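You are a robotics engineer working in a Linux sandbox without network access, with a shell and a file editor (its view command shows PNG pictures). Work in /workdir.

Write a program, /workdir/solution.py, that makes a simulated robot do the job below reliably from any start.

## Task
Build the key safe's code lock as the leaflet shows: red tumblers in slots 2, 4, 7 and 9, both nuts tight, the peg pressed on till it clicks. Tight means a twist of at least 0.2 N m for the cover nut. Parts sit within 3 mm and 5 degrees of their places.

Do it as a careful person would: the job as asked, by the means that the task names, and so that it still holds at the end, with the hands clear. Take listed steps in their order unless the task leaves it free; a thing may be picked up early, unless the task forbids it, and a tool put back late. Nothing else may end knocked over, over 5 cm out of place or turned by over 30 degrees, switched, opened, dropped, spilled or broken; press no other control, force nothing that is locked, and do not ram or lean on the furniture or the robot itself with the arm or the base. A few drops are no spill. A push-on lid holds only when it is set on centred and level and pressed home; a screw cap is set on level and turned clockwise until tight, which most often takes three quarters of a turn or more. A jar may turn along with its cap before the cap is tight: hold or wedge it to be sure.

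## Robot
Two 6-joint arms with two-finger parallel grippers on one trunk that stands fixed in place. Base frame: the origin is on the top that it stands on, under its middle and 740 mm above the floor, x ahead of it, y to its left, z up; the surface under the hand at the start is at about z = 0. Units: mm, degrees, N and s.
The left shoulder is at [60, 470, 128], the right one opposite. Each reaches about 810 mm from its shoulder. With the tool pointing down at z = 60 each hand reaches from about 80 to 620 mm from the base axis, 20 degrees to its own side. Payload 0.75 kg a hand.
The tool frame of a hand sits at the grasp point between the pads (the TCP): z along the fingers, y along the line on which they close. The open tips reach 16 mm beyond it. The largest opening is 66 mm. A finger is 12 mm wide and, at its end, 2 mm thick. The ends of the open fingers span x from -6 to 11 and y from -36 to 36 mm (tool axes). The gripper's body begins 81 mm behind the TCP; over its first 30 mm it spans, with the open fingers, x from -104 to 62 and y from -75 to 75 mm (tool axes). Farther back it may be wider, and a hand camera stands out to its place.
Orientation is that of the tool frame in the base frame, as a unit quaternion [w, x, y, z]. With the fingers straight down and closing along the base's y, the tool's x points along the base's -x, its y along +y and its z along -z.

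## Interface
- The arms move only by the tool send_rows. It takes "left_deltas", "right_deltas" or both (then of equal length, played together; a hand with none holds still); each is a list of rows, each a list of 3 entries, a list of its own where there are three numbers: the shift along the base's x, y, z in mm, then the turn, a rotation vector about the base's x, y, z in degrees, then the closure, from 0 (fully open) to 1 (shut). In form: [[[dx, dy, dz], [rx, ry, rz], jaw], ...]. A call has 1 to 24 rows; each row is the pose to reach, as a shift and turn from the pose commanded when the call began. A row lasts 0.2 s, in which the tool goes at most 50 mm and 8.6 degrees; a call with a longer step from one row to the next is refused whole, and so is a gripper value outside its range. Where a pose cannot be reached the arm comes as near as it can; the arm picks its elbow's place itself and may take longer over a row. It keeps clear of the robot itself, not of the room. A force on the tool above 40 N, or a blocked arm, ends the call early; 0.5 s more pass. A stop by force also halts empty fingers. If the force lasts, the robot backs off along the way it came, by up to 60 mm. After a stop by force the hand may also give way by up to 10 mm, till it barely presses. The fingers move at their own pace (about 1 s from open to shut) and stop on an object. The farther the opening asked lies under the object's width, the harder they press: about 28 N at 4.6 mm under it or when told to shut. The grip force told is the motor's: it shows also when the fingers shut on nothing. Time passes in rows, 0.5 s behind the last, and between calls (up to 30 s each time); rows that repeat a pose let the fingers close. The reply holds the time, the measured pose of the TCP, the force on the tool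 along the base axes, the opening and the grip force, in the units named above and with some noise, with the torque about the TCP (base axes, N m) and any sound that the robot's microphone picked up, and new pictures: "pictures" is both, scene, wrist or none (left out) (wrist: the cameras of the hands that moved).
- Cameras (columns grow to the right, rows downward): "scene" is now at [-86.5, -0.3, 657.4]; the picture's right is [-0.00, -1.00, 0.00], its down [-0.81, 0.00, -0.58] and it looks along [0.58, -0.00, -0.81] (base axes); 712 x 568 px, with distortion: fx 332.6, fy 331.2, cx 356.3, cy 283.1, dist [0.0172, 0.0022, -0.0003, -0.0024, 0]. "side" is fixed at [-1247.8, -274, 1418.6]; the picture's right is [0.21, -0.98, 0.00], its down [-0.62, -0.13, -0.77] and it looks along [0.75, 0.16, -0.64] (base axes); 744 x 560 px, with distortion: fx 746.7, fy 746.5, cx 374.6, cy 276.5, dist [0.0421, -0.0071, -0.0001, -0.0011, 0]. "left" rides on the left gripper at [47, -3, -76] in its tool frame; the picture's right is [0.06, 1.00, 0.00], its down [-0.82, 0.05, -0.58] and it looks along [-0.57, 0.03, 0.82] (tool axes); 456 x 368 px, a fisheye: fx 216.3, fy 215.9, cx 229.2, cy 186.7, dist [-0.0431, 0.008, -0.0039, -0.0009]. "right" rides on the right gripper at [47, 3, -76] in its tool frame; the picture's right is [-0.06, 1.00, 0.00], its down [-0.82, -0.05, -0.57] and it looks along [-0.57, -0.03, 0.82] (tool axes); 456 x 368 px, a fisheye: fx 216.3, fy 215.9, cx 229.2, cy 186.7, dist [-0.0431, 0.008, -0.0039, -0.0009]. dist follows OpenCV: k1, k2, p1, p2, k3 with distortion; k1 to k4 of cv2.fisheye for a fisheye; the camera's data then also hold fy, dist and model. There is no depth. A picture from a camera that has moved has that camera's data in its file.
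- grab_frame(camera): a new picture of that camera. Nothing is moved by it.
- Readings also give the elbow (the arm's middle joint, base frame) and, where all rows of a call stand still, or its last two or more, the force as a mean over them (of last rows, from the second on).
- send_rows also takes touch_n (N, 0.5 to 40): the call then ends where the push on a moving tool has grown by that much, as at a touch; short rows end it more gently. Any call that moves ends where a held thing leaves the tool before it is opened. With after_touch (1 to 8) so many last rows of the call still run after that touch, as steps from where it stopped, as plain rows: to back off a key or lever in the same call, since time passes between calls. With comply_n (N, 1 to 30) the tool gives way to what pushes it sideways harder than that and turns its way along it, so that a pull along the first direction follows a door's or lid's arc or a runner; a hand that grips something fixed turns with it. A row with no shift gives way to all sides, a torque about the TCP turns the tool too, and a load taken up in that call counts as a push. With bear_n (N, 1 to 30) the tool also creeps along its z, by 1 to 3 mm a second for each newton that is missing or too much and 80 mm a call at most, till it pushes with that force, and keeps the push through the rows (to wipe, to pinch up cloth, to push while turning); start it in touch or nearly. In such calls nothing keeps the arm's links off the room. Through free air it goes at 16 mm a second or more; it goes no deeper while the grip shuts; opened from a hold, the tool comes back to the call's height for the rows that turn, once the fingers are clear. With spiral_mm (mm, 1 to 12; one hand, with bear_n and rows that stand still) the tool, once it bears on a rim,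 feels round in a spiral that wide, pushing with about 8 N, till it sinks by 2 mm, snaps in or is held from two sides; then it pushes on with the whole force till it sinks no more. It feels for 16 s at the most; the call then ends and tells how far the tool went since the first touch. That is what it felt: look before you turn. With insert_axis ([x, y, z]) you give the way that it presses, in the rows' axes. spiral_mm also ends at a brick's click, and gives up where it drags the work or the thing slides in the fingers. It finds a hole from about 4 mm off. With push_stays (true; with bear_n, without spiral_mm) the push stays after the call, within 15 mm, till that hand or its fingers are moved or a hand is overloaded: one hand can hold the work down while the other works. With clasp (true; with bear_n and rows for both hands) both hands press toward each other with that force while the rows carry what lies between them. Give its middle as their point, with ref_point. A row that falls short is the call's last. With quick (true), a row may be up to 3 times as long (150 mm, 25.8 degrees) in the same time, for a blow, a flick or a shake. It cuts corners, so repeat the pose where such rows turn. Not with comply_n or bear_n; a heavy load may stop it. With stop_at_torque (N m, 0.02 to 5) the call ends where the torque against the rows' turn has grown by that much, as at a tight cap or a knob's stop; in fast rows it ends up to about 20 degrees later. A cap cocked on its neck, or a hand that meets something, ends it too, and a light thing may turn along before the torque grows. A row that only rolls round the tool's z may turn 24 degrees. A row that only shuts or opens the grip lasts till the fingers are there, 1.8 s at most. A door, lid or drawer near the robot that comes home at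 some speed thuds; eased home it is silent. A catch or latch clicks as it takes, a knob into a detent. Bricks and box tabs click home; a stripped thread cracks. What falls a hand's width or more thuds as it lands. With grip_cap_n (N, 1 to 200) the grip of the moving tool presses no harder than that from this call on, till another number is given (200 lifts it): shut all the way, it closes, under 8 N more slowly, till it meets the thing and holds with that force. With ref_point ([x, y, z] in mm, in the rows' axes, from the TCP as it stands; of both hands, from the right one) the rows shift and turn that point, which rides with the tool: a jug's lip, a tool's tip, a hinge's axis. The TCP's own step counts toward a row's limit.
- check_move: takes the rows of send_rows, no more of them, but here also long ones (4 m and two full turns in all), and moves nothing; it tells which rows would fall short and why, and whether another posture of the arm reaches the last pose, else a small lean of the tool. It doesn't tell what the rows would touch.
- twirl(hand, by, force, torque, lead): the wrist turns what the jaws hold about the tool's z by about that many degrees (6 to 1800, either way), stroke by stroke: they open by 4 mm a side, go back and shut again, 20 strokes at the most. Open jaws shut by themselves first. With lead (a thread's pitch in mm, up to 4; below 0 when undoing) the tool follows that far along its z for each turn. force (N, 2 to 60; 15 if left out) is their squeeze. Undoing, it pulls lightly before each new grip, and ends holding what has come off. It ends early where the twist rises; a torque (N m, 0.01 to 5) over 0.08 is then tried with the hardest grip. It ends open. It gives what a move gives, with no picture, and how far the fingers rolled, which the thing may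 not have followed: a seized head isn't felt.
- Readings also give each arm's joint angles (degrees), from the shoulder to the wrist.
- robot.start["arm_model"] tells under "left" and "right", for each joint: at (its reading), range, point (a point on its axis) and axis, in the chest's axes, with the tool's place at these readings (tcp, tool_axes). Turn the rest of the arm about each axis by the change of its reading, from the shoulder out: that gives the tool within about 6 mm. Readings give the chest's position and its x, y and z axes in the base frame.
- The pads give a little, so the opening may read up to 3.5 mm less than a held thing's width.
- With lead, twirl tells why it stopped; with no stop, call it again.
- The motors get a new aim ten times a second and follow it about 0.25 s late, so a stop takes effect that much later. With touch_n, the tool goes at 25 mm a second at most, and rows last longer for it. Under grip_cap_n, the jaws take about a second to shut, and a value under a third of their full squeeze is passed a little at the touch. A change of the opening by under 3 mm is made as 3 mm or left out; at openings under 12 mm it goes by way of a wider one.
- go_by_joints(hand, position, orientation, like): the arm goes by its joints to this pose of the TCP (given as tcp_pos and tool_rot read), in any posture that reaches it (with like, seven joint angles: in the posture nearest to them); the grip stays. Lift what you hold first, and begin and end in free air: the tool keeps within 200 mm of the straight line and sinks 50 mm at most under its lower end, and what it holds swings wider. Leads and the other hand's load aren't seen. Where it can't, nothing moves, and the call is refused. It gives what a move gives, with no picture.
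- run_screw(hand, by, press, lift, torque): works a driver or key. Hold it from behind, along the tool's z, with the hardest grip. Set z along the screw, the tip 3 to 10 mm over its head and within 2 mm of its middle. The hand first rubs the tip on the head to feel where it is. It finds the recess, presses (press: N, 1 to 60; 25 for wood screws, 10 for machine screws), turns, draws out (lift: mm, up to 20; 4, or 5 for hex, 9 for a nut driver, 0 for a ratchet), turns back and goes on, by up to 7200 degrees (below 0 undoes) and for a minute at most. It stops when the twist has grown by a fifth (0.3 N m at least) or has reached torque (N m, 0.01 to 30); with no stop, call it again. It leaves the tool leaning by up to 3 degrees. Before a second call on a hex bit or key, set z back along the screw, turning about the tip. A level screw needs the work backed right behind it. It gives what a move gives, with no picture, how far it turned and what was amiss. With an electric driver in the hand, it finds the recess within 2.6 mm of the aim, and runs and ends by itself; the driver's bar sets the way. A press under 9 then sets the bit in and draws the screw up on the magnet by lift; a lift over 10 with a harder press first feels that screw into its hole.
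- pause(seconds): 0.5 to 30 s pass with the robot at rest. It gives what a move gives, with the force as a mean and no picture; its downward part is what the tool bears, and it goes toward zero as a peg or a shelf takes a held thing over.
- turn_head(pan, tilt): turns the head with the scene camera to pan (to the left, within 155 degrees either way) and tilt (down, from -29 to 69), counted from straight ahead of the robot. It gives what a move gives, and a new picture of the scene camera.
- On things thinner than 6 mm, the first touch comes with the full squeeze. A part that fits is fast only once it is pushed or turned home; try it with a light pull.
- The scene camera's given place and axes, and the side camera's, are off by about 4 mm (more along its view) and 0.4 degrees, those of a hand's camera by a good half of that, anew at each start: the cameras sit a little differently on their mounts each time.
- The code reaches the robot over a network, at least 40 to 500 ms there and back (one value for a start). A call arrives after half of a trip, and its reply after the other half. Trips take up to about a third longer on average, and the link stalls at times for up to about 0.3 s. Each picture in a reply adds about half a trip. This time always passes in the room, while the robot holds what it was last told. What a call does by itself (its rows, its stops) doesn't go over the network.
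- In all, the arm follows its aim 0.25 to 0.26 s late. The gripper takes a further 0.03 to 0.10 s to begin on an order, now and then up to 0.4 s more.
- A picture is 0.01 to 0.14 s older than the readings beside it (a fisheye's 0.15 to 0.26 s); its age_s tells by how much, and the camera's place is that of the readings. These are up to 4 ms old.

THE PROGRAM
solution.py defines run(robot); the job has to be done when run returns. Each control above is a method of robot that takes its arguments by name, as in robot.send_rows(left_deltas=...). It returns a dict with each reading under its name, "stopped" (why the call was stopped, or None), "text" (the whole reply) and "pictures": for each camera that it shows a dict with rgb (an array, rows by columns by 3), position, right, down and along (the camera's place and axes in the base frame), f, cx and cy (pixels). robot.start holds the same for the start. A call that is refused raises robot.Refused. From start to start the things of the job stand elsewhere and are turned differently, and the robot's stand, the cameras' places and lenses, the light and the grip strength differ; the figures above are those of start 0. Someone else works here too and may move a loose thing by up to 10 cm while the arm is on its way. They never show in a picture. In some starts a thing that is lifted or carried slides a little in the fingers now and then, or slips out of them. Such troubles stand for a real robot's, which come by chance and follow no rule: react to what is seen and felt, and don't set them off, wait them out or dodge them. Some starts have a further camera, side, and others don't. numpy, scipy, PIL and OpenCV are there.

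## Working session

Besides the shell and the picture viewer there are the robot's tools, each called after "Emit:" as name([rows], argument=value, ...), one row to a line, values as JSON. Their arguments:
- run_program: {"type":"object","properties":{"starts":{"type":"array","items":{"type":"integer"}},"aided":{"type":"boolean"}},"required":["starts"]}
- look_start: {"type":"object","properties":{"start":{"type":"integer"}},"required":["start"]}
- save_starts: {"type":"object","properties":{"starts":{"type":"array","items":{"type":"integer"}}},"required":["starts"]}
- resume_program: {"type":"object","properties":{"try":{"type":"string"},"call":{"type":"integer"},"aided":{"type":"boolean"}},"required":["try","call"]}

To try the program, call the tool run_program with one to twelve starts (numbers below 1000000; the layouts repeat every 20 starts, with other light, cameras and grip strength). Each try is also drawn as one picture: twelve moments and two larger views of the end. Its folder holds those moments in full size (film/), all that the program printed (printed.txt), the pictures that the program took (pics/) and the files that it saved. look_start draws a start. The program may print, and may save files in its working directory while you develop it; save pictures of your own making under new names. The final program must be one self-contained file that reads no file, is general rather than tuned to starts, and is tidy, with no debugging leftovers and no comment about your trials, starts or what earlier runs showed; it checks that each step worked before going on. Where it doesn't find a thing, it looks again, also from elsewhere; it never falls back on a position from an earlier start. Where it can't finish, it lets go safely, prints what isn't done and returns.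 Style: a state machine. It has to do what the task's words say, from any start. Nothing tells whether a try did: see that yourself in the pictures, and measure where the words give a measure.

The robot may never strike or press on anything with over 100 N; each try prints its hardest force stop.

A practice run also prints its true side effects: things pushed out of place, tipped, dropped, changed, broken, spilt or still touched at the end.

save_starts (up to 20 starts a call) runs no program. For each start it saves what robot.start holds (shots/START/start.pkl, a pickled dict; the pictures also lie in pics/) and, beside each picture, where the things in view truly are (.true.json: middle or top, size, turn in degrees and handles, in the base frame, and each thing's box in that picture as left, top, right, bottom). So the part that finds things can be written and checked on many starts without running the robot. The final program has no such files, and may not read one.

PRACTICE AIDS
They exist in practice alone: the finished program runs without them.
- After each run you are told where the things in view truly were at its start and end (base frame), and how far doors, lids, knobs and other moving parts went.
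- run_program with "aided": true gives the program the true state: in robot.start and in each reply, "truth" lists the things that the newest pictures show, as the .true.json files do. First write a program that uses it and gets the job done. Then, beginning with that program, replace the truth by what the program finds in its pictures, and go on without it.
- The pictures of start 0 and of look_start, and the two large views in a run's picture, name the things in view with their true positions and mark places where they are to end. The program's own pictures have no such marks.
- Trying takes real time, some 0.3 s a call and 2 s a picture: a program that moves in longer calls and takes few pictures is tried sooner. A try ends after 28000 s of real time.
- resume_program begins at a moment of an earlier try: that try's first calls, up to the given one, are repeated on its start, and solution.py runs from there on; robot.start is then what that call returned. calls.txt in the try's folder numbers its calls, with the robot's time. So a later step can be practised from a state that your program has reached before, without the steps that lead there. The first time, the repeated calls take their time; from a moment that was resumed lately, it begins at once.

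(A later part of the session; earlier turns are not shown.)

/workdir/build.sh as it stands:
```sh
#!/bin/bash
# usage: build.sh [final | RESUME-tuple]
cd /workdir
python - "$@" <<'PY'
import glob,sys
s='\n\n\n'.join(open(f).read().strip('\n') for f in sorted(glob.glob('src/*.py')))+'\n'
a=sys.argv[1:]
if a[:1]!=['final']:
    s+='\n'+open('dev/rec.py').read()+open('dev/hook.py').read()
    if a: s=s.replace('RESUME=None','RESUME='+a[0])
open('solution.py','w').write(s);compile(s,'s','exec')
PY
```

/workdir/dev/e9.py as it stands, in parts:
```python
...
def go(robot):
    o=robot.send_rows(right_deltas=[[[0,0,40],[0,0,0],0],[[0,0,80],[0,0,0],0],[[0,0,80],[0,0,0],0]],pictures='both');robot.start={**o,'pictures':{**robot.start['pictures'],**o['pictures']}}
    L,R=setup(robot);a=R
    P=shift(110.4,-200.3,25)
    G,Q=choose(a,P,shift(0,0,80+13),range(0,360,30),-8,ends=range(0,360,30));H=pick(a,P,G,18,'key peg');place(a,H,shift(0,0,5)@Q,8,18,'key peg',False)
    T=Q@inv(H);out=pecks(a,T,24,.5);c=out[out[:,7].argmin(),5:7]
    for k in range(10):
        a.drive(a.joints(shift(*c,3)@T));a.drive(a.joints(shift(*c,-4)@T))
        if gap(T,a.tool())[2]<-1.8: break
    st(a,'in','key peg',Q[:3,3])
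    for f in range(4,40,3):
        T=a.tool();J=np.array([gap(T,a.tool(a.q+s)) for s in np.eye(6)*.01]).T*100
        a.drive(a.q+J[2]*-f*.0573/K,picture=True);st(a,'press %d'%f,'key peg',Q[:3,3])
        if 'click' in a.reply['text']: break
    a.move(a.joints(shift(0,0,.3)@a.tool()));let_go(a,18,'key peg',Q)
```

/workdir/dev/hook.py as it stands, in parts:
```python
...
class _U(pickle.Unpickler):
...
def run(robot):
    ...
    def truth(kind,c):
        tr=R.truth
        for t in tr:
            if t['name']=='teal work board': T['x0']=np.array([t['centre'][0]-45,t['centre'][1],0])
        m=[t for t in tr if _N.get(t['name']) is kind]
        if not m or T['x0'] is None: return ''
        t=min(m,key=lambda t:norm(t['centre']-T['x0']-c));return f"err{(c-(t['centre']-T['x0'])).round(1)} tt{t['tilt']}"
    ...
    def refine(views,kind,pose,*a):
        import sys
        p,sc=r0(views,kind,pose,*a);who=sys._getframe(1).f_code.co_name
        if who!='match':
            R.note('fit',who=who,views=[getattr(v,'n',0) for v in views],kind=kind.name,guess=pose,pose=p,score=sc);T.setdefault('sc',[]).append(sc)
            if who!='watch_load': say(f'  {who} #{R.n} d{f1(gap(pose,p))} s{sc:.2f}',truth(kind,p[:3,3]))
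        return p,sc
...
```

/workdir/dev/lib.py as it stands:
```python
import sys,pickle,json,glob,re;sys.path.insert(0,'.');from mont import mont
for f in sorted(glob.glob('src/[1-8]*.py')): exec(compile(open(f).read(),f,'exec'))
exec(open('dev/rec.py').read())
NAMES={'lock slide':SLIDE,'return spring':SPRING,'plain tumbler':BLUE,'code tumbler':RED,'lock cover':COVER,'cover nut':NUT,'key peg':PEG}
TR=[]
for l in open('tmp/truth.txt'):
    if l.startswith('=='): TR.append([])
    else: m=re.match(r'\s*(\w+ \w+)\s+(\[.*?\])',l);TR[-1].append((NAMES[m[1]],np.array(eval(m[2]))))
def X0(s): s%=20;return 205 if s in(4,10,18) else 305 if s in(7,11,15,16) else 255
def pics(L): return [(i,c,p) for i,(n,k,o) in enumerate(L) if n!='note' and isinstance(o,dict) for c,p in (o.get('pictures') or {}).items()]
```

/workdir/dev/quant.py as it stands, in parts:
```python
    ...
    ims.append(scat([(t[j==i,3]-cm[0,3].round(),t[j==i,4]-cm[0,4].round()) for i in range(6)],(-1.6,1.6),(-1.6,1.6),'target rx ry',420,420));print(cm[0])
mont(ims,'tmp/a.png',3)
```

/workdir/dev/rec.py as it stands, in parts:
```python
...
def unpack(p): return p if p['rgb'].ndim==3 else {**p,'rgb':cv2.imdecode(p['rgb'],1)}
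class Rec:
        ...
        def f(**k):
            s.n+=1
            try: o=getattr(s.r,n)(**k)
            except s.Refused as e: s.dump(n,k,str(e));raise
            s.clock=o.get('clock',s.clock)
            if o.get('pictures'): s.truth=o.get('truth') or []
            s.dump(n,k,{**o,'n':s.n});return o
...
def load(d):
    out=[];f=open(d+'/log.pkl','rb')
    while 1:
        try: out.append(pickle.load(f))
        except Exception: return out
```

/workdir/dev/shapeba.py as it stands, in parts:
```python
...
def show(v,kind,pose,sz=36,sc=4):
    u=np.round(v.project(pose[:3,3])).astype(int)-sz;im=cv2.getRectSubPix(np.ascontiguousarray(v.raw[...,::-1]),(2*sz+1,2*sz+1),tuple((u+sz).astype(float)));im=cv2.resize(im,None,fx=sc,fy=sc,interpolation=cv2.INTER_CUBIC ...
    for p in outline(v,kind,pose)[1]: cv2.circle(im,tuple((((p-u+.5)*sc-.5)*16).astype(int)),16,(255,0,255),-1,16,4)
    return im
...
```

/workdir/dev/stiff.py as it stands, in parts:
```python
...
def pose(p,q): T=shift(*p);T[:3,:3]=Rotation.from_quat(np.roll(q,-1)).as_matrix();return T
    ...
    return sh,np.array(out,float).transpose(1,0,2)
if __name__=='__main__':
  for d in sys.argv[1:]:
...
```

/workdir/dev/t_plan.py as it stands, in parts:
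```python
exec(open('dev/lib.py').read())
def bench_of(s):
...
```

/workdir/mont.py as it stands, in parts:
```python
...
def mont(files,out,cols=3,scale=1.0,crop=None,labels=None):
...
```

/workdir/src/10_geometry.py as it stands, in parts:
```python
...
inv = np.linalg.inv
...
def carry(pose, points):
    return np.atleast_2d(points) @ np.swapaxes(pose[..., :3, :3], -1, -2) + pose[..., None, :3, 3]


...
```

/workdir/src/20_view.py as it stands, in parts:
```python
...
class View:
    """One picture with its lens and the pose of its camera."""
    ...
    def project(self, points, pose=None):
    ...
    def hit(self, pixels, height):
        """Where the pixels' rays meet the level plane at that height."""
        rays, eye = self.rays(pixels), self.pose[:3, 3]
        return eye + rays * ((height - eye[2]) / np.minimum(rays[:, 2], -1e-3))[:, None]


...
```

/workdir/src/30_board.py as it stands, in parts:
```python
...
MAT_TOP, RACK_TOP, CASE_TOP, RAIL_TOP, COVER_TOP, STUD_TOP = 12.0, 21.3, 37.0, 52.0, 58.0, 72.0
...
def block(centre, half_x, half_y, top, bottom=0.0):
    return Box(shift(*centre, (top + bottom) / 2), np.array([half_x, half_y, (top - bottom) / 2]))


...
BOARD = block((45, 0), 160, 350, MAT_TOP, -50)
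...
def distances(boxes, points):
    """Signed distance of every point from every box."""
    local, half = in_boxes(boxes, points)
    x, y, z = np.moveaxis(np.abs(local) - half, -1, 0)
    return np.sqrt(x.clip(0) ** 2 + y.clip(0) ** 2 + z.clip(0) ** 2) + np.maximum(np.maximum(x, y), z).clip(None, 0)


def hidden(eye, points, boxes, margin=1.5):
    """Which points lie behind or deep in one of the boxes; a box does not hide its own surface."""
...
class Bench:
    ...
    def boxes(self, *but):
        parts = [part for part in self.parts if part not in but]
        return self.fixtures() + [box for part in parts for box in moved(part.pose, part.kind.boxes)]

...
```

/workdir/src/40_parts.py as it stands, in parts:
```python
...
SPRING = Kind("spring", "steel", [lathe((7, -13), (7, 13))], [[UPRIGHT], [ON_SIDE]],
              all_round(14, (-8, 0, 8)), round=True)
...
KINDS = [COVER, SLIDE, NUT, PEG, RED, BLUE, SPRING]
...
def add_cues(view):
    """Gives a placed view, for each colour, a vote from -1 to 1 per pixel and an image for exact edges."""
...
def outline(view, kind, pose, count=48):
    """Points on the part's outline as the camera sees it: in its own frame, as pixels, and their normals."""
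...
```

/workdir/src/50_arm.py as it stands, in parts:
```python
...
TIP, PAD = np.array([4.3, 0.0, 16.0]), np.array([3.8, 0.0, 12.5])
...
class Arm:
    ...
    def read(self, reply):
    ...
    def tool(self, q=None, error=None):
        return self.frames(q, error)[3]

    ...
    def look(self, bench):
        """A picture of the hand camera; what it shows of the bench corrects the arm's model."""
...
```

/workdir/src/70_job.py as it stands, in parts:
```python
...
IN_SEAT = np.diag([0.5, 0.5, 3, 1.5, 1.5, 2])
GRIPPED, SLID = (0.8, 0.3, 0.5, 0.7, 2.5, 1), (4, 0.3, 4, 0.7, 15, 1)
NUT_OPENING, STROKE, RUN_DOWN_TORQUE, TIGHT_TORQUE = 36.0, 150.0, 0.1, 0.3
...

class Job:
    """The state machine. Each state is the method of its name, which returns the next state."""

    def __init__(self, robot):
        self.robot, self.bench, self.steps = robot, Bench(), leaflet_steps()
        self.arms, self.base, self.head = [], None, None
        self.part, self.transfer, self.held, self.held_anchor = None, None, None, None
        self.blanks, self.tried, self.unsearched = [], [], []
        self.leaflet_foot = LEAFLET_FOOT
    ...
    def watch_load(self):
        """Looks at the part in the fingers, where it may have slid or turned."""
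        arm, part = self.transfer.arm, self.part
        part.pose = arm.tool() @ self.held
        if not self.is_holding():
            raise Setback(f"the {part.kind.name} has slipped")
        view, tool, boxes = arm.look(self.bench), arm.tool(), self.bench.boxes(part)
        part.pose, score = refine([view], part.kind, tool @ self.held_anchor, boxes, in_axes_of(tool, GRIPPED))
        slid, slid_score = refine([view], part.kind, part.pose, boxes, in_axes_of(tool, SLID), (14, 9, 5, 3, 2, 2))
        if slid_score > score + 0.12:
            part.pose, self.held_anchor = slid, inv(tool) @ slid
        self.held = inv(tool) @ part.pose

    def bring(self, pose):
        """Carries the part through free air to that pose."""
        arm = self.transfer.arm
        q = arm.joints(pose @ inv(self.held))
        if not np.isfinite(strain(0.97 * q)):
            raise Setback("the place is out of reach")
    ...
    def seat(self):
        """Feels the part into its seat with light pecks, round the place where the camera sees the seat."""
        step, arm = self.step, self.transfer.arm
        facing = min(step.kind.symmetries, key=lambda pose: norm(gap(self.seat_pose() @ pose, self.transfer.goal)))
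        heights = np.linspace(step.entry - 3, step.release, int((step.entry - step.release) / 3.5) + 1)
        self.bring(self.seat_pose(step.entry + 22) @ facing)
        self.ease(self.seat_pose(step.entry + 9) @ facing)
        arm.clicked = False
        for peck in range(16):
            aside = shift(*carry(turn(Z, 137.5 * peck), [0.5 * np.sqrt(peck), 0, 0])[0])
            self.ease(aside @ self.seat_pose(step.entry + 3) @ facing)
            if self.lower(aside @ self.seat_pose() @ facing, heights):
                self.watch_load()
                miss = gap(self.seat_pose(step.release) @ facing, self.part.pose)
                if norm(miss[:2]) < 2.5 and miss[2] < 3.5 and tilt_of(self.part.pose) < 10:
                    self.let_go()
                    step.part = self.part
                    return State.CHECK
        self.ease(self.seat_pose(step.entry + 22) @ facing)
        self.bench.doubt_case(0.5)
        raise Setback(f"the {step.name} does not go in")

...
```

```bash
cd /workdir; cat runs/022_start0/trace.txt; du -sh runs/022_start0/*
```

```text
WAKE #0 t0 [slide] 
  reg #0 2.5 [-2.2 0.8 0.8 0 0.1 0.1]
  reg #0 8.1 [2.6 6.5 2.5 -0.5 1.6 2.3]
  reg #0 2.2 [0.4 2.8 -0.8 1.2 0.1 -2.7]
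SURVEY #0 t0 [slide] 
CHOOSE #5 t8 [slide] 
INSPECT #5 t8 [slide] slide [160.1 -180.4 24]
  found #7 slide [162.3 -181.9 23.7] t0 s0.72 
  found #7 spring [238.3 -174 27.7] t19 s0.49 
PLAN #7 t16 [slide] 
PICK #7 t16 [slide] right w12 o26 c0.0 tilt 0/0 seat pad[0 0 6]
  follow_part #8 d[-0.6 0.2 0 0.1 0.3 -0.2] s0.72 
  follow_part #9 d[0 0 -0.1 0.1 0.3 0.4] s0.64 
  load #11 h[-0.8 -0.3 0 -0.3 -0.2 -0.4] s0.73/0.68 o11.5 seat[160.2 -192.7 15.7] 
SEAT #11 t24 [slide] 
  load #12 h[-1 -0.2 0 -0.1 -1.3 -0.1] s0.59/0.61 o11.5 seat[-0.5 1.1 35.3] 
  load #13 h[-0.8 -0.2 0 -0.1 -1.2 -0.2] s0.59/0.57 o11.5 seat[-0.2 -0.7 20.8] 
  load #14 h[-1 -0.2 0 -0.1 -0.2 -0.1] s0.57/0.55 o11.5 seat[0.5 -0.6 15.4] 
  lower True [0.1 0.1 3.3] F[-2.6, -4.5, 0.0]
  load #18 h[-0.9 -0.2 0.1 -0.2 1.3 -0.1] s0.67/0.67 o11.5 seat[-0.3 0 2.2] 
CHECK #20 t40 [slide] 
  reg #22 3.4 [-2.5 -0.9 0.9 -0.5 0.3 0.1]
  reg #23 2.4 [-0.6 -1.2 1.1 -0.3 0.2 0.1]
  check #23 d[-0.2 -0.7 -0.9 0.5 -0.4 0.2] s0.87 
SURVEY #23 t52 [spring] 
CHOOSE #25 t56 [spring] 
INSPECT #25 t56 [spring] spring [141.7 123.9 25]
  found #27 nut [146.4 55.7 18.5] t0 s0.88 
  found #27 spring [142.2 124.1 24.9] t0 s0.82 
PLAN #27 t64 [spring] 
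PICK #27 t64 [spring] left w14 o28 c0.1 tilt 10/10 seat pad[0 0 8]
  follow_part #28 d[-0.1 -0.1 -0.1 -0.3 0 -0.2] s0.75 
  follow_part #29 d[0.5 -0.1 -0.2 0 0 -3] s0.47 
  load #31 h[-0.1 -0.2 -0.1 0.5 -0.3 -0.2] s0.89/0.91 o12.6 seat[143.5 179.2 18.6] 
SEAT #31 t75 [spring] 
  load #32 h[-0.3 0.4 -0.4 0 1.2 0] s0.56/0.40 o12.6 seat[-0.6 -1.6 37.6] 
  load #33 h[2.9 0.4 -6.1 -0.4 24.4 0.3] s0.21/0.35 o12.6 seat[-1.4 4.3 24.3] 
  load #34 h[4.1 0.1 -5.8 -0.2 24.4 0.1] s0.36/0.45 o12.6 seat[-0.3 -0.1 16.3] 
  lower False [0.2 -1.1 16.2] F[-2.7, 2.2, 8.6]
  load #36 h[3.8 0.1 -5.9 -0.2 24 0.1] s0.40/0.35 o12.6 seat[-1.2 -0.4 16.5] 
  lower False [0.6 -1.3 16.4] F[-0.6, -1.2, 8.1]
  load #38 h[3.8 0.1 -5.9 -0.2 24.2 0.1] s0.38/0.46 o12.6 seat[0.2 -0.2 16.6] 
  lower False [0.8 -2.6 16.8] F[-0.5, 0.5, 8.5]
  load #40 h[4 0.2 -6 -0.3 25.1 0.2] s0.45/0.44 o12.6 seat[-0.4 0.7 16.1] 
  lower False [1.1 -1.4 15.9] F[0.9, -3.6, 8.2]
  load #42 h[3.6 0.4 -5.9 -0.6 24.2 0.4] s0.36/0.38 o12.6 seat[0.4 -0.7 16] 
  lower False [0.5 -2.3 15.9] F[-2.5, 10.1, 3.9]
  load #44 h[3.6 0.4 -5.9 -0.4 24.4 0.3] s0.40/0.39 o12.6 seat[0 -1.5 16.6] 
  lower False [1.4 -1.7 16] F[0.6, 1.2, 7.8]
  load #46 h[6.3 0 -11.1 -0.1 33.8 0] s0.40/0.61 o12.6 seat[-2.6 6.2 18.3] 
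  lower False [-0.7 0.2 17.6] F[1.4, -3.5, 3.9]
  load #48 h[9.4 -0.5 -14.4 0.4 34.3 -0.5] s0.25/0.38 o12.6 seat[-2.9 2.2 18.3] 
  lower False [-0.9 -2.4 17] F[-5.0, 12.4, 6.7]
  load #50 h[10.3 -0.3 -14.3 0.4 34.9 -0.5] s0.36/0.35 o12.6 seat[-0.3 -0.7 16.4] 
  lower False [0.8 -0.9 16.2] F[-1.9, 1.1, 6.7]
  load #52 h[10.4 -0.3 -14.3 0.3 35.4 -0.4] s0.51/0.41 o12.6 seat[0.5 0.6 16.2] 
  lower False [0.8 -0.1 15.9] F[0.3, 2.3, 8.1]
  load #54 h[10.2 -0.5 -14.3 0.4 35.1 -0.5] s0.31/0.31 o12.6 seat[0.4 -1.5 17.2] 
  lower False [0.8 -2.1 16.1] F[-1.6, 3.8, 7.2]
  load #56 h[10.4 -0.2 -14.3 0.3 35.3 -0.4] s0.51/0.41 o12.6 seat[0.6 1 16.3] 
  lower False [1.9 0.4 15.8] F[-0.2, 3.0, 8.8]
  load #58 h[10.3 -0.4 -14.1 0.3 34.6 -0.4] s0.35/0.26 o12.6 seat[0.7 -0.7 17.6] 
  lower False [0.6 -2.3 15.9] F[-2.3, 9.6, 3.8]
  load #60 h[10.5 -0.3 -14.3 0.3 35.2 -0.4] s0.47/0.49 o12.6 seat[1.9 -0.3 16.2] 
  lower False [2.7 -2.2 15.5] F[0.5, 2.7, 6.4]
  load #62 h[10.4 -0.3 -14.2 0.4 34.9 -0.5] s0.51/0.51 o12.6 seat[0.7 1.6 16] 
  lower False [-0.2 1.2 15.9] F[-2.5, 5.6, 7.6]
  load #64 h[10.3 -0.5 -14.3 0.6 35.3 -0.7] s0.29/0.36 o12.6 seat[-0.3 -2.1 18] 
  lower False [0.8 -2.5 15.3] F[-0.7, 4.6, 10.2]
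  load #66 h[13 -0.9 -21.2 0.4 56.4 -0.6] s0.25/0.44 o12.6 seat[-3.2 5.6 37.4] 
!! seat: the spring does not go in
RECOVER #66 t126 [spring] 
SET_DOWN #68 t129 [spring] 
  load #69 h[-3.6 0.5 5.8 -0.5 -55.7 0.9] s0.29/0.59 o12.6 seat[153.7 -12 16] 
!! set_down: a pose is out of reach
RECOVER #69 t132 [spring] 
SET_DOWN #71 t135 [spring] 
  load #72 h[-3 0.6 7 -0.8 8.6 0.4] s0.59/0.74 o12.6 seat[128.4 31.1 10.5] 
  load #73 h[-2.6 0.5 7 -0.8 11 0.5] s0.63/0.69 o12.6 seat[125 35.7 -8.1] 
  lower False [0.2 0.3 3.8] F[5.5, -8.7, 0.5]
INSPECT #76 t144 [spring] spring [124.9 -20.2 28.4]
  found #79 spring [123.9 -17.8 25.2] t0 s0.84 
STOPPED
4.0K	runs/022_start0/calls.txt
2.2M	runs/022_start0/film
1.1M	runs/022_start0/film.png
13M	runs/022_start0/log.pkl
11M	runs/022_start0/pics
4.0K	runs/022_start0/printed.txt
88K	runs/022_start0/solution.py
8.0K	runs/022_start0/trace.txt
```

```bash
cd /workdir && cat > dev/show.py <<'EOF'
# usage: show.py RUN n n n ... [z=zoom] [c=cols] [raw]
exec(open('dev/lib.py').read())
def rundir(r): return glob.glob('runs/'+r.replace('/','_start'))[0]
def index(r):
    L=load(rundir(r));C={o['n']:(n,k,o) for n,k,o in L if n!='note' and isinstance(o,dict)}
    V={o['n']:o for n,k,o in L if n=='note' and k=='view'};F=[o for n,k,o in L if n=='note' and k=='fit'];S=[o for n,k,o in L if n=='note' and k=='state']
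    return C,V,F,S
KN={k.name:k for k in KINDS}
def getview(C,V,n):
    v=View(unpack(C[n][2]['pictures'][V[n]['side']]));v.pose=V[n]['pose'];v.clear=np.unpackbits(V[n]['clear'])[:v.clear.size].reshape(v.clear.shape);v.raw=unpack(C[n][2]['pictures'][V[n]['side']])['rgb'];v.n=n;return add_cues(v)
def tile(v,fits,z,size=380,centre=None):
    im=v.raw[...,::-1];c=v.project(centre if centre is not None else fits[0][1][:3,3]) if z>1 else None
    if z>1: M=np.array([[z,0,size/2-z*c[0]],[0,z,size/2-z*c[1]]]);im=cv2.warpAffine(im,M,(size,size),flags=cv2.INTER_CUBIC)
    else: M=np.eye(3)[:2];im=im.copy()
    for (k,p),col in zip(fits,itertools.cycle([(0,255,0),(255,0,255),(0,200,255)])):
        for x in outline(v,k,p)[1]: cv2.circle(im,tuple(np.round(M@np.r_[x,1]).astype(int).tolist()),1 if z>1 else 0,col,-1)
    return im
if __name__=='__main__' and sys.argv[0].endswith('show.py'):
    a=sys.argv[2:];z=float(([x[2:] for x in a if x[:2]=='z=']or[1])[0]);cols=int(([x[2:] for x in a if x[:2]=='c=']or[3])[0]);ims=[];lab=[];r=sys.argv[1];C,V,F,S=index(r)
    for x in a:
        if '/' in x: r=x;C,V,F,S=index(x)
        if not x.isdigit(): continue
        n=int(x);lab.append(f'{r} {n}')
        if n not in V: ims.append(unpack(list(C[n][2]['pictures'].values())[0])['rgb'][...,::-1].copy());continue
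        fits=[(KN[f['kind']],f['pose']) for f in F if n in f['views']];ctr=None
        if not fits:
            s=([s for s in S if s['n']>=n]or S[-1:])[0]['snap'];fits=[(KN[s['parts'][i]['kind']],s['parts'][i]['pose']) for i in s['bench']['parts']]
            s=[s for s in S if s['n']<n][-1]['snap'];ctr=s['parts'][s['part']]['pose'][:3,3]
        v=getview(C,V,n);ims.append(tile(v,[] if 'raw' in a else fits,z,centre=ctr if ctr is not None else fits[0][1][:3,3]))
    mont(ims,'tmp/a.png',cols,labels=lab)
EOF
python dev/show.py 022/0 28 29 31 32 33 34 44 56 66 z=2; python - <<'EOF'
exec(open('/workdir/dev/show.py').read())
C,V,F,S=index('022/0')
for n in (0,5,7,12): print(n,C[n][0],[t['name'] for t in C[n][2].get('truth',[])], [k for k in C[n][2] if not k.startswith(('left','right'))])
EOF
```

```text
0 start ['lock slide', 'return spring', 'plain tumbler', 'code tumbler', 'plain tumbler', 'code tumbler', 'plain tumbler', 'plain tumbler', 'code tumbler', 'plain tumbler', 'code tumbler', 'plain tumbler', 'lock cover', 'cover nut', 'cover nut', 'key peg'] ['stopped', 'text', 'clock', 'chest position', 'chest axes', 'head pan, tilt', 'truth', 'pictures', 'arm_model', 'n']
5 grab_frame ['lock slide', 'return spring', 'plain tumbler', 'code tumbler', 'plain tumbler', 'code tumbler', 'plain tumbler', 'plain tumbler', 'code tumbler', 'plain tumbler', 'code tumbler', 'plain tumbler', 'lock cover', 'cover nut', 'cover nut', 'key peg'] ['stopped', 'text', 'taken', 'truth', 'pictures', 'n']
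7 send_rows ['lock slide', 'return spring', 'plain tumbler', 'code tumbler', 'plain tumbler', 'code tumbler', 'plain tumbler', 'plain tumbler', 'code tumbler', 'plain tumbler', 'code tumbler', 'plain tumbler', 'lock cover', 'cover nut', 'cover nut', 'key peg'] ['stopped', 'text', 'clock', 'chest position', 'chest axes', 'head pan, tilt', 'truth', 'pictures', 'n']
12 send_rows ['lock slide', 'return spring', 'plain tumbler', 'code tumbler', 'plain tumbler', 'code tumbler', 'plain tumbler', 'plain tumbler', 'code tumbler', 'plain tumbler', 'code tumbler', 'plain tumbler', 'lock cover', 'cover nut', 'cover nut', 'key peg'] ['stopped', 'text', 'clock', 'chest position', 'chest axes', 'head pan, tilt', 'truth', 'pictures', 'n']
```

View /workdir/tmp/a.png

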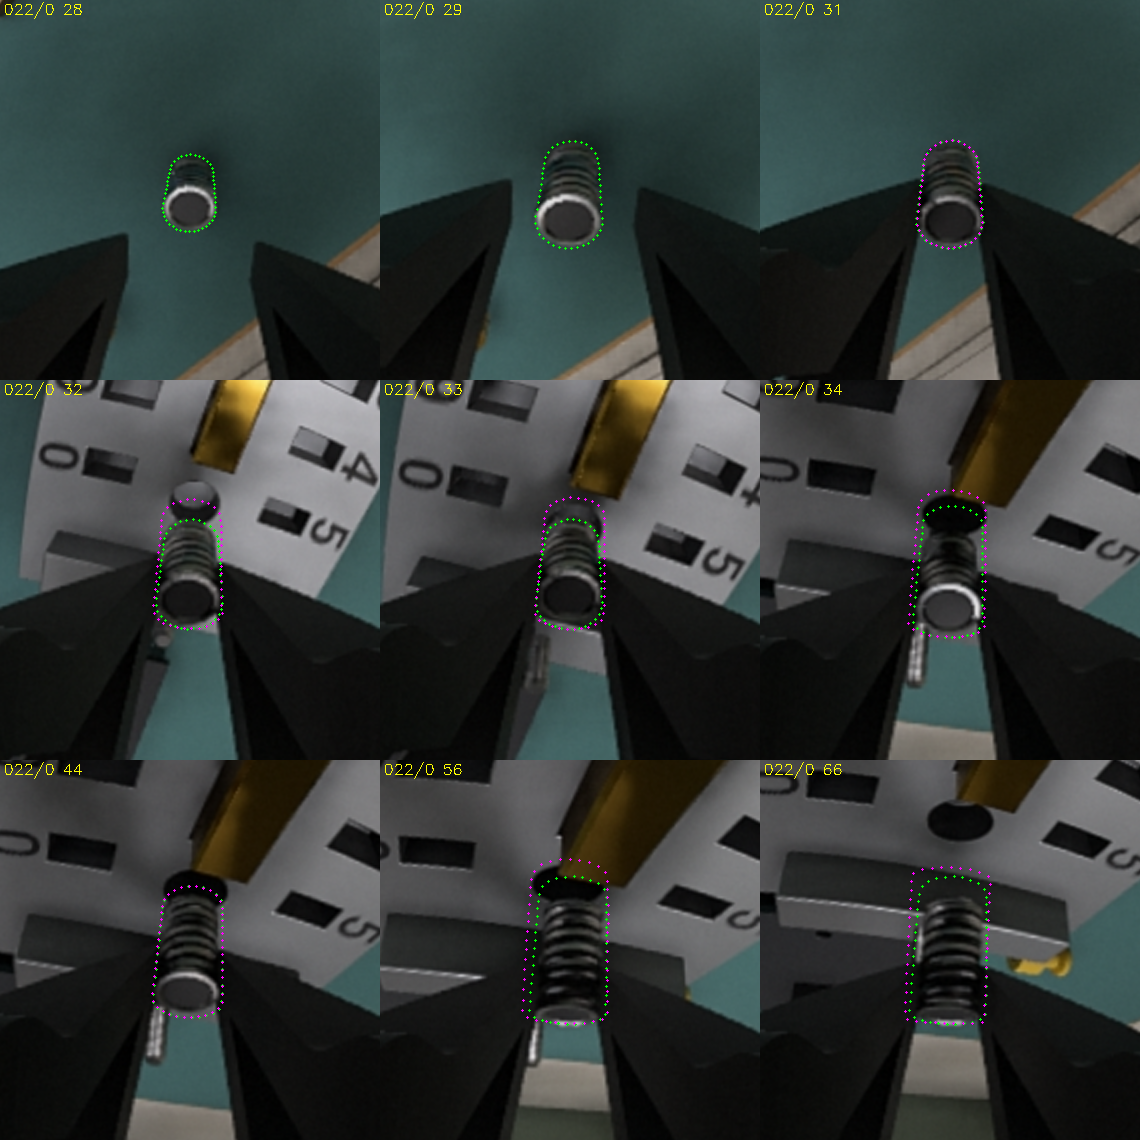

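```bash
cd /workdir && cat > dev/ed.py <<'EOF'
import glob
def sub(f,*pairs):
    p=f if '/' in f else glob.glob(f'/workdir/src/{f}*')[0];s=open(p).read()
    for a,b in zip(pairs[::2],pairs[1::2]):
        if '…' in a:
            x,y=a.split('…');assert s.count(x)==1,(s.count(x),x);i=s.index(x);j=s.index(y,i+len(x));s=s[:i]+b+s[j:]
        else: assert s.count(a)==1,(s.count(a),a);s=s.replace(a,b)
    open(p,'w').write(s)
EOF
python - <<'EOF'
exec(open('/workdir/dev/ed.py').read())
sub('10','def in_axes_of…def grid','')
sub('70','''        view, tool, boxes = arm.look(self.bench), arm.tool(), self.bench.boxes(part)…    def bring''','''        view, tool, boxes = arm.look(self.bench), arm.tool(), self.bench.boxes(part)
        part.pose = tool @ self.held
        if part.kind is SPRING and not against_mat(view, part, boxes):
            return
        ways = ways_to_slide(tool, part)
        part.pose, score = refine([view], part.kind, tool @ self.held_anchor, boxes, GRIPPED @ ways)
        slid, slid_score = refine([view], part.kind, part.pose, boxes, SLID @ ways, (14, 9, 5, 3, 2, 2))
        if slid_score > max(score + 0.15, 0.5):
            part.pose, self.held_anchor = slid, inv(tool) @ slid
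        self.held = inv(tool) @ part.pose

''',
'GRIPPED, SLID = (0.8, 0.3, 0.5, 0.7, 2.5, 1), (4, 0.3, 4, 0.7, 15, 1)','GRIPPED, SLID = np.diag([0.8, 0.3, 0.5, 0.7, 2.5, 1]), np.diag([3, 0.3, 3, 0.7, 15, 1])',
'class Job:','''def ways_to_slide(tool, part):
    """Unit nudges of a held part: along the tool's axes, and about them at the pads."""
    axes = tool[:3, :3].T
    swing = np.radians(np.cross(axes, part.centre - carry(tool, PAD)))
    return np.block([[axes, np.zeros((3, 3))], [swing, axes]])


def against_mat(view, part, boxes):
    """Whether the camera sees the bare mat behind the part."""
    behind = view.hit(outline(view, part.kind, part.pose)[1], MAT_TOP)
    return not hidden(view.pose[:3, 3], behind, boxes[2:], 5).any() and distances([BOARD], behind).max() < 0.1


class Job:''','range(16):\n            aside','range(10):\n            aside','0.5 * np.sqrt(peck)','0.6 * np.sqrt(peck)')
sub('/workdir/dev/hook.py',"        for t in tr:\n…        m=[t","        import os;s=int(os.getcwd().split('start')[1].split('_')[0])%20;T['x0']=np.array([205 if s in(4,10,18) else 305 if s in(7,11,15,16) else 255,0,0])\n")
EOF
echo "t>500" > dev/stop.txt; ./build.sh
```

```text
(no output)
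```

Emit:
run_program(starts=[0,1,2,3], aided=true)

```text
start 0: the program ran to its end; ended at 145 s after 70 calls; force stops 0; side effects: none; picture: runs/023_start0/film.png
truly, at the start (base frame, mm): lock slide middle [416.0, -181.0, 24.0], turned -24.0 degrees; return spring middle [397.0, 124.0, 25.0], turned 28.0 degrees; plain tumbler middle [329.0, 371.0, 4.0], turned 177.0 degrees; code tumbler middle [342.0, 250.0, 26.0], turned 65.0 degrees; plain tumbler middle [163.0, 331.0, 26.0], turned -99.0 degrees; code tumbler middle [245.0, 275.0, 26.0], turned -170.0 degrees; plain tumbler middle [259.0, 185.0, 26.0], turned -20.0 degrees; plain tumbler middle [206.0, 121.0, 26.0], turned -105.0 degrees; code tumbler middle [274.0, 224.0, 26.0], turned 156.0 degrees; plain tumbler middle [111.0, 283.0, 7.0], turned 96.0 degrees; code tumbler middle [238.0, 141.0, 26.0], turned -153.0 degrees; plain tumbler middle [289.0, 342.0, 26.0], turned 131.0 degrees; lock cover middle [225.0, -235.0, 33.0], turned -90.0 degrees; cover nut middle [401.0, 56.0, 19.0], turned -105.0 degrees; cover nut middle [418.0, -287.0, 19.0], turned 5.0 degrees; key peg middle [324.0, -144.0, 21.0], turned -3.0 degrees
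truly, at the end (base frame, mm): lock slide middle [255.0, 11.0, 36.0], turned 90.0 degrees; return spring middle [379.0, -16.0, 25.0], turned 19.0 degrees; plain tumbler middle [329.0, 371.0, 4.0], turned 177.0 degrees; code tumbler middle [342.0, 250.0, 26.0], turned 65.0 degrees; plain tumbler middle [163.0, 331.0, 26.0], turned -99.0 degrees; code tumbler middle [245.0, 275.0, 26.0], turned -170.0 degrees; plain tumbler middle [259.0, 185.0, 26.0], turned -20.0 degrees; plain tumbler middle [206.0, 121.0, 26.0], turned -105.0 degrees; code tumbler middle [274.0, 224.0, 26.0], turned 156.0 degrees; plain tumbler middle [111.0, 283.0, 7.0], turned 96.0 degrees; code tumbler middle [238.0, 141.0, 26.0], turned -153.0 degrees; plain tumbler middle [289.0, 342.0, 26.0], turned 131.0 degrees; lock cover middle [225.0, -235.0, 33.0], turned -90.0 degrees; cover nut middle [401.0, 56.0, 19.0], turned -105.0 degrees; cover nut middle [418.0, -287.0, 19.0], turned 5.0 degrees; key peg middle [324.0, -146.0, 21.0], turned -73.0 degrees
done 1 calls 70 attempts [1, 2, 0, 0, 0, 0, 0, 0, 0, 0, 0, 0, 0, 0, 0, 0]

start 1: the program ran to its end; ended at 509 s after 308 calls; force stops 0; side effects: ks tumbler8 is still touched; picture: runs/023_start1/film.png
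truly, at the start (base frame, mm): lock slide middle [382.0, 150.0, 24.0], turned 126.0 degrees; return spring middle [340.0, -45.0, 25.0], turned 21.0 degrees; plain tumbler middle [288.0, 382.0, 4.0], turned -82.0 degrees; code tumbler middle [423.0, 257.0, 26.0], turned 51.0 degrees; plain tumbler middle [199.0, 375.0, 4.0], turned -9.0 degrees; code tumbler middle [111.0, 170.0, 14.0], turned -52.0 degrees; plain tumbler middle [270.0, 272.0, 26.0], turned 91.0 degrees; plain tumbler middle [153.0, 255.0, 26.0], turned -63.0 degrees; code tumbler middle [348.0, 341.0, 26.0], turned -142.0 degrees; plain tumbler middle [146.0, 85.0, 26.0], turned -72.0 degrees; code tumbler middle [124.0, 1.0, 7.0], turned 80.0 degrees; plain tumbler middle [264.0, 303.0, 26.0], turned -88.0 degrees; lock cover middle [225.0, -235.0, 33.0], turned -90.0 degrees; cover nut middle [351.0, 72.0, 19.0], turned 105.0 degrees; cover nut middle [314.0, -276.0, 19.0], turned -16.0 degrees; key peg middle [362.0, -267.0, 21.0], turned 1.0 degrees
truly, at the end (base frame, mm): lock slide middle [255.0, 11.0, 36.0], turned 90.0 degrees; return spring middle [255.0, -55.0, 37.0], turned 24.0 degrees; plain tumbler middle [288.0, 382.0, 4.0], turned -82.0 degrees; code tumbler middle [227.0, 25.0, 38.0], turned 90.0 degrees; plain tumbler middle [199.0, 375.0, 4.0], turned -9.0 degrees; code tumbler middle [283.0, -25.0, 38.0], turned 90.0 degrees; plain tumbler middle [270.0, 272.0, 26.0], turned 91.0 degrees; plain tumbler middle [153.0, 255.0, 26.0], turned -63.0 degrees; code tumbler middle [227.0, -25.0, 38.0], turned -89.0 degrees; plain tumbler middle [284.0, 49.0, 71.0], turned 90.0 degrees; code tumbler middle [283.0, 25.0, 38.0], turned -90.0 degrees; plain tumbler middle [264.0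, 303.0, 26.0], turned -88.0 degrees; lock cover middle [225.0, -235.0, 33.0], turned -90.0 degrees; cover nut middle [351.0, 72.0, 19.0], turned 105.0 degrees; cover nut middle [314.0, -276.0, 19.0], turned -16.0 degrees; key peg middle [362.0, -265.0, 21.0], turned 71.0 degrees
done 6 calls 308 attempts [1, 2, 1, 1, 1, 1, 1, 0, 0, 0, 0, 0, 0, 0, 0, 0]

start 2: the program ran to its end; ended at 501 s after 258 calls; force stops 0; side effects: none; picture: runs/023_start2/film.png
truly, at the start (base frame, mm): lock slide middle [441.0, -54.0, 24.0], turned 72.0 degrees; return spring middle [373.0, 162.0, 25.0], turned -113.0 degrees; plain tumbler middle [259.0, 267.0, 26.0], turned -180.0 degrees; code tumbler middle [397.0, 239.0, 26.0], turned -178.0 degrees; plain tumbler middle [191.0, 344.0, 26.0], turned 134.0 degrees; code tumbler middle [142.0, 125.0, 26.0], turned 51.0 degrees; plain tumbler middle [324.0, 152.0, 26.0], turned -85.0 degrees; plain tumbler middle [173.0, 13.0, 26.0], turned -75.0 degrees; code tumbler middle [360.0, 227.0, 26.0], turned 21.0 degrees; plain tumbler middle [202.0, 119.0, 26.0], turned -4.0 degrees; code tumbler middle [162.0, 272.0, 26.0], turned -51.0 degrees; plain tumbler middle [348.0, 273.0, 26.0], turned 68.0 degrees; lock cover middle [225.0, -235.0, 33.0], turned -90.0 degrees; cover nut middle [336.0, 39.0, 19.0], turned 106.0 degrees; cover nut middle [390.0, -272.0, 19.0], turned -97.0 degrees; key peg middle [303.0, -125.0, 21.0], turned 2.0 degrees
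truly, at the end (base frame, mm): lock slide middle [255.0, 11.0, 36.0], turned 90.0 degrees; return spring middle [255.0, -55.0, 37.0], turned -133.0 degrees; plain tumbler middle [227.0, 50.0, 38.0], turned -91.0 degrees; code tumbler middle [227.0, -25.0, 38.0], turned -90.0 degrees; plain tumbler middle [191.0, 344.0, 26.0], turned 135.0 degrees; code tumbler middle [283.0, 25.0, 38.0], turned 90.0 degrees; plain tumbler middle [283.0, -50.0, 38.0], turned -90.0 degrees; plain tumbler middle [283.0, 0.0, 38.0], turned -90.0 degrees; code tumbler middle [283.0, -25.0, 38.0], turned 90.0 degrees; plain tumbler middle [283.0, 50.0, 38.0], turned 90.0 degrees; code tumbler middle [227.0, 25.0, 38.0], turned 90.0 degrees; plain tumbler middle [348.0, 273.0, 26.0], turned 68.0 degrees; lock cover middle [225.0, -235.0, 33.0], turned -90.0 degrees; cover nut middle [336.0, 39.0, 19.0], turned 106.0 degrees; cover nut middle [390.0, -272.0, 19.0], turned -96.0 degrees; key peg middle [303.0, -126.0, 21.0], turned -68.0 degrees
done 10 calls 258 attempts [1, 3, 1, 1, 1, 1, 1, 1, 1, 1, 1, 0, 0, 0, 0, 0]

start 3: the program ran to its end; ended at 502 s after 332 calls; force stops 0; side effects: none; picture: runs/023_start3/film.png
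truly, at the start (base frame, mm): lock slide middle [427.0, -22.0, 24.0], turned 51.0 degrees; return spring middle [393.0, -197.0, 25.0], turned -128.0 degrees; plain tumbler middle [341.0, 297.0, 26.0], turned 152.0 degrees; code tumbler middle [403.0, 380.0, 4.0], turned 7.0 degrees; plain tumbler middle [145.0, -62.0, 26.0], turned -93.0 degrees; code tumbler middle [169.0, 179.0, 26.0], turned 41.0 degrees; plain tumbler middle [323.0, 358.0, 14.0], turned 13.0 degrees; plain tumbler middle [122.0, 218.0, 4.0], turned -103.0 degrees; code tumbler middle [250.0, 216.0, 26.0], turned 58.0 degrees; plain tumbler middle [115.0, 14.0, 14.0], turned 159.0 degrees; code tumbler middle [154.0, 258.0, 26.0], turned 19.0 degrees; plain tumbler middle [252.0, 183.0, 26.0], turned -159.0 degrees; lock cover middle [225.0, -235.0, 33.0], turned -90.0 degrees; cover nut middle [410.0, -125.0, 19.0], turned -117.0 degrees; cover nut middle [381.0, -304.0, 19.0], turned 13.0 degrees; key peg middle [329.0, -360.0, 13.0], turned -103.0 degrees
truly, at the end (base frame, mm): lock slide middle [255.0, 10.0, 36.0], turned 90.0 degrees; return spring middle [255.0, -55.0, 37.0], turned -114.0 degrees; plain tumbler middle [341.0, 297.0, 26.0], turned 152.0 degrees; code tumbler middle [227.0, -25.0, 38.0], turned 90.0 degrees; plain tumbler middle [283.0, 0.0, 38.0], turned -90.0 degrees; code tumbler middle [283.0, 25.0, 38.0], turned 90.0 degrees; plain tumbler middle [323.0, 358.0, 14.0], turned 13.0 degrees; plain tumbler middle [122.0, 218.0, 4.0], turned -103.0 degrees; code tumbler middle [283.0, -25.0, 38.0], turned 89.0 degrees; plain tumbler middle [115.0, 14.0, 14.0], turned 159.0 degrees; code tumbler middle [227.0, 25.0, 38.0], turned 90.0 degrees; plain tumbler middle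 [283.0, 50.0, 38.0], turned -90.0 degrees; lock cover middle [225.0, -235.0, 33.0], turned -90.0 degrees; cover nut middle [410.0, -125.0, 19.0], turned -117.0 degrees; cover nut middle [381.0, -304.0, 19.0], turned 13.0 degrees; key peg middle [329.0, -360.0, 13.0], turned -103.0 degrees
done 8 calls 332 attempts [1, 2, 1, 1, 1, 1, 1, 1, 0, 0, 0, 0, 0, 0, 0, 0]
```

```bash
cd /workdir; tail -22 runs/023_start0/trace.txt | cut -c1-150; for s in 1 2 3; do echo == $s; grep -E '^!!|check' runs/023_start$s/trace.txt | cut -c1-110; grep -E 'lower|^PICK' runs/023_start$s/trace.txt | awk '/^PICK/{printf "\n%s ",$0} /lower/{printf "%s", substr($2,1,1)}'; echo; done
```

```text
!! recover: a pose is out of reach
RECOVER #70 t145 [spring] 
!! recover: a pose is out of reach
RECOVER #70 t145 [spring] 
!! recover: a pose is out of reach
RECOVER #70 t145 [spring] 
!! recover: a pose is out of reach
RECOVER #70 t145 [spring] 
!! recover: a pose is out of reach
RECOVER #70 t145 [spring] 
!! recover: a pose is out of reach
RECOVER #70 t145 [spring] 
!! recover: a pose is out of reach
RECOVER #70 t145 [spring] 
!! recover: a pose is out of reach
RECOVER #70 t145 [spring] 
!! recover: a pose is out of reach
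RECOVER #70 t145 [spring] 
!! recover: a pose is out of reach
FINISH #70 t145 [spring] 
!! the hands are not parked: a pose is out of reach
!! not done: spring, tumbler 2, tumbler 4, tumbler 7, tumbler 9, tumbler 1, tumbler 3, tumbler 5, tumbler 6, tumbler 8, tumbler 0, cover, left nut, ri
== 1
  check #22 d[0 0.3 -0.1 -0.9 0.3 -0.8] s0.80 err[-0.2 0.1 -0.1] tt0
!! seat: the spring does not go in
!! seat: the spring does not go in
  check #126 d[0.1 -0.6 0.7 1 0.3 0] s0.65 err[0 -0.7 0.7] tt0
  check #162 d[-0.3 -0.4 -0.2 0.4 0.5 -0.1] s0.79 err[-0.3 -0.4 -0.2] tt180
  check #182 d[0 -0.4 0.3 0.2 0.1 0.8] s0.84 err[0.2 -0.5 0.3] tt0
  check #205 d[-0.1 0.2 -0.1 -0.1 -0.4 -1.3] s0.82 err[-0.1 0 -0.1] tt0
!! seat: the tumbler 9 does not go in
  check #274 d[-0.2 -0.3 0 0.3 0 0.8] s0.78 err[-0.2 -0.3 0] tt0
!! seat: the tumbler 1 does not go in

PICK #7 t14 [slide] left w12 o26 c0.0 tilt 0/0 seat pad[0 0 6] T
PICK #32 t67 [spring] right w14 o28 c0.0 tilt 0/0 seat pad[0 0 8] FFFFFFFFFFT
PICK #69 t117 [spring] right w14 o28 c0.0 tilt 0/0 seat pad[0 0 8] FFFFFFFFFFT
PICK #109 t170 [spring] right w14 o28 c0.0 tilt 0/0 seat pad[0 0 8] FT
PICK #130 t208 [tumbler 2] right w8 o22 c0.1 tilt 0/0 stage pad[0 0 0] T
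PICK #144 t240 [tumbler 2] left w8 o22 c2.7 tilt 50/40 seat pad[-3 0 7] T
PICK #166 t285 [tumbler 4] left w8 o22 c0.1 tilt 0/0 seat pad[0 0 7] T
PICK #186 t326 [tumbler 7] left w8 o22 c0.1 tilt 0/0 seat pad[0 0 7] FT
PICK #209 t363 [tumbler 9] left w8 o22 c0.1 tilt 0/0 seat pad[0 0 7] FFFFFFFFFFT
PICK #252 t419 [tumbler 9] left w8 o22 c0.1 tilt 0/0 seat pad[0 0 7] FT
PICK #278 t466 [tumbler 1] left w8 o22 c0.1 tilt 0/0 seat pad[0 0 7] FFFFFFFFFF
== 2
  check #29 d[0 -0.1 6.1 -1.9 -0.3 2.8] s0.59 err[-0.3 2.7 -0.9] tt8
!! the slide does not sit right
  check #50 d[-0.4 -0.2 -0.2 -0.4 -0.7 -0.5] s0.74 err[-0.6 -0.4 -0.2] tt0
  check #91 d[0.2 0.3 0.8 -0.8 0.3 0.3] s0.62 err[0 0.3 0.8] tt0
  check #110 d[0.3 0.1 -0.2 -0.5 0.1 0.3] s0.94 err[0.4 0 -0.2] tt0
  check #130 d[-0.2 -0.1 0 -0.8 0.1 0.5] s0.81 err[-0.2 -0.2 0] tt0
  check #151 d[-0.1 0.1 -0.6 -0.2 -0.3 -0.5] s0.95 err[-0.1 -0.1 -0.6] tt0
  check #171 d[-0.3 -0.4 0.2 0.4 -1 -0.2] s0.80 err[-0.1 -0.5 0.2] tt0
  check #190 d[-0.2 -0.2 -0.4 -0.2 -0.3 0.4] s0.74 err[0.2 -0.4 -0.4] tt0
  check #211 d[-0.4 0.3 -0.4 -0.5 0 -0.3] s0.73 err[-0.1 0.1 -0.4] tt0
  check #231 d[-0.2 -0.5 0.4 -0.6 0 1.4] s0.78 err[-0.2 -0.8 0.4] tt0
  check #254 d[0 0.4 -0.3 -0.4 0.1 -1.1] s0.79 err[0.1 0.3 -0.3] tt0

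PICK #7 t14 [slide] right w12 o26 c0.8 tilt 0/0 seat pad[0 0 6] FT
PICK #33 t70 [slide] right w12 o26 c0.1 tilt 10/0 seat pad[0 0 6] T
PICK #62 t140 [spring] left w14 o28 c0.1 tilt 10/10 seat pad[0 0 8] FFFFFFT
PICK #95 t195 [tumbler 2] left w8 o22 c0.1 tilt 0/0 seat pad[0 0 7] T
PICK #114 t226 [tumbler 4] left w8 o22 c0.1 tilt 0/0 seat pad[0 0 7] T
PICK #134 t265 [tumbler 7] left w8 o22 c0.2 tilt 10/10 seat pad[0 0 7] FT
PICK #155 t304 [tumbler 9] left w8 o22 c0.1 tilt 0/0 seat pad[0 0 7] T
PICK #175 t345 [tumbler 1] left w8 o22 c0.1 tilt 0/0 seat pad[0 0 7] T
PICK #194 t380 [tumbler 3] right w8 o22 c0.1 tilt 0/0 seat pad[0 0 7] T
PICK #215 t424 [tumbler 5] left w8 o22 c0.2 tilt 10/10 seat pad[0 0 7] T
PICK #235 t463 [tumbler 6] left w8 o22 c0.1 tilt 0/0 seat pad[0 0 7] FT
== 3
!! seat: the slide does not go in
  check #72 d[0.4 -0.3 -1.6 0.1 0.6 -0.1] s0.81 err[0.1 0.4 -1.6] tt0
!! seat: the spring does not go in
!! seat: the spring does not go in
  check #180 d[0.3 0.4 0.2 -0.4 0.4 0] s0.51 err[0.2 0.5 0.2] tt0
  check #199 d[0.1 0 0.6 0.7 0.4 1] s0.87 err[0.3 0.1 0.6] tt0
  check #219 d[-0.3 0 -0.1 0 -0.7 0.4] s0.89 err[-0.1 -0.1 -0.1] tt0
  check #238 d[-0.2 0.1 0 0.3 -0.7 -1.7] s0.76 err[-0.2 0.1 0] tt0
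  check #285 d[-0.4 -0.1 0 0.8 -0.5 0.9] s0.92 err[-0.3 -0.3 0] tt180
  check #304 d[0.2 0 0 0 0.8 0] s0.67 err[0.4 0 0] tt0
  check #330 d[0.1 0.5 -0.2 -0.8 0.1 -1] s0.59 err[0.4 0.5 -0.2] tt0

PICK #7 t14 [slide] right w12 o26 c0.2 tilt 11/10 seat pad[0 0 6] FFFFFFFFFFF
PICK #54 t68 [slide] right w12 o26 c0.1 tilt 0/0 seat pad[0 0 6] FT
PICK #80 t118 [spring] right w14 o28 c0.0 tilt 4/0 seat pad[0 0 8] FFFFFFFFFFT
PICK #118 t164 [spring] right w14 o28 c0.0 tilt 0/0 seat pad[0 0 8] FFFFFFFFFFT
PICK #165 t217 [spring] right w14 o28 c0.0 tilt 0/0 seat pad[0 0 8] T
PICK #184 t248 [tumbler 2] left w8 o22 c0.1 tilt 0/0 seat pad[0 0 7] T
PICK #203 t278 [tumbler 4] left w8 o22 c0.1 tilt 0/0 seat pad[0 0 7] T
PICK #223 t315 [tumbler 7] left w8 o22 c0.1 tilt 0/0 seat pad[0 0 7] T
PICK #242 t347 [tumbler 9] left w14 o28 c2.1 tilt 12/0 stage pad[0 3.5 -7] F
PICK #254 t370 [tumbler 9] right w14 o28 c3.6 tilt 40/50 stage pad[0 3.5 0] T
PICK #268 t400 [tumbler 9] right w8 o22 c0.1 tilt 0/0 seat pad[0 0 7] T
PICK #289 t432 [tumbler 1] left w8 o22 c0.0 tilt 0/0 seat pad[0 0 7] T
PICK #308 t466 [tumbler 3] left w8 o22 c0.1 tilt 0/0 seat pad[0 0 7] FFFT
```

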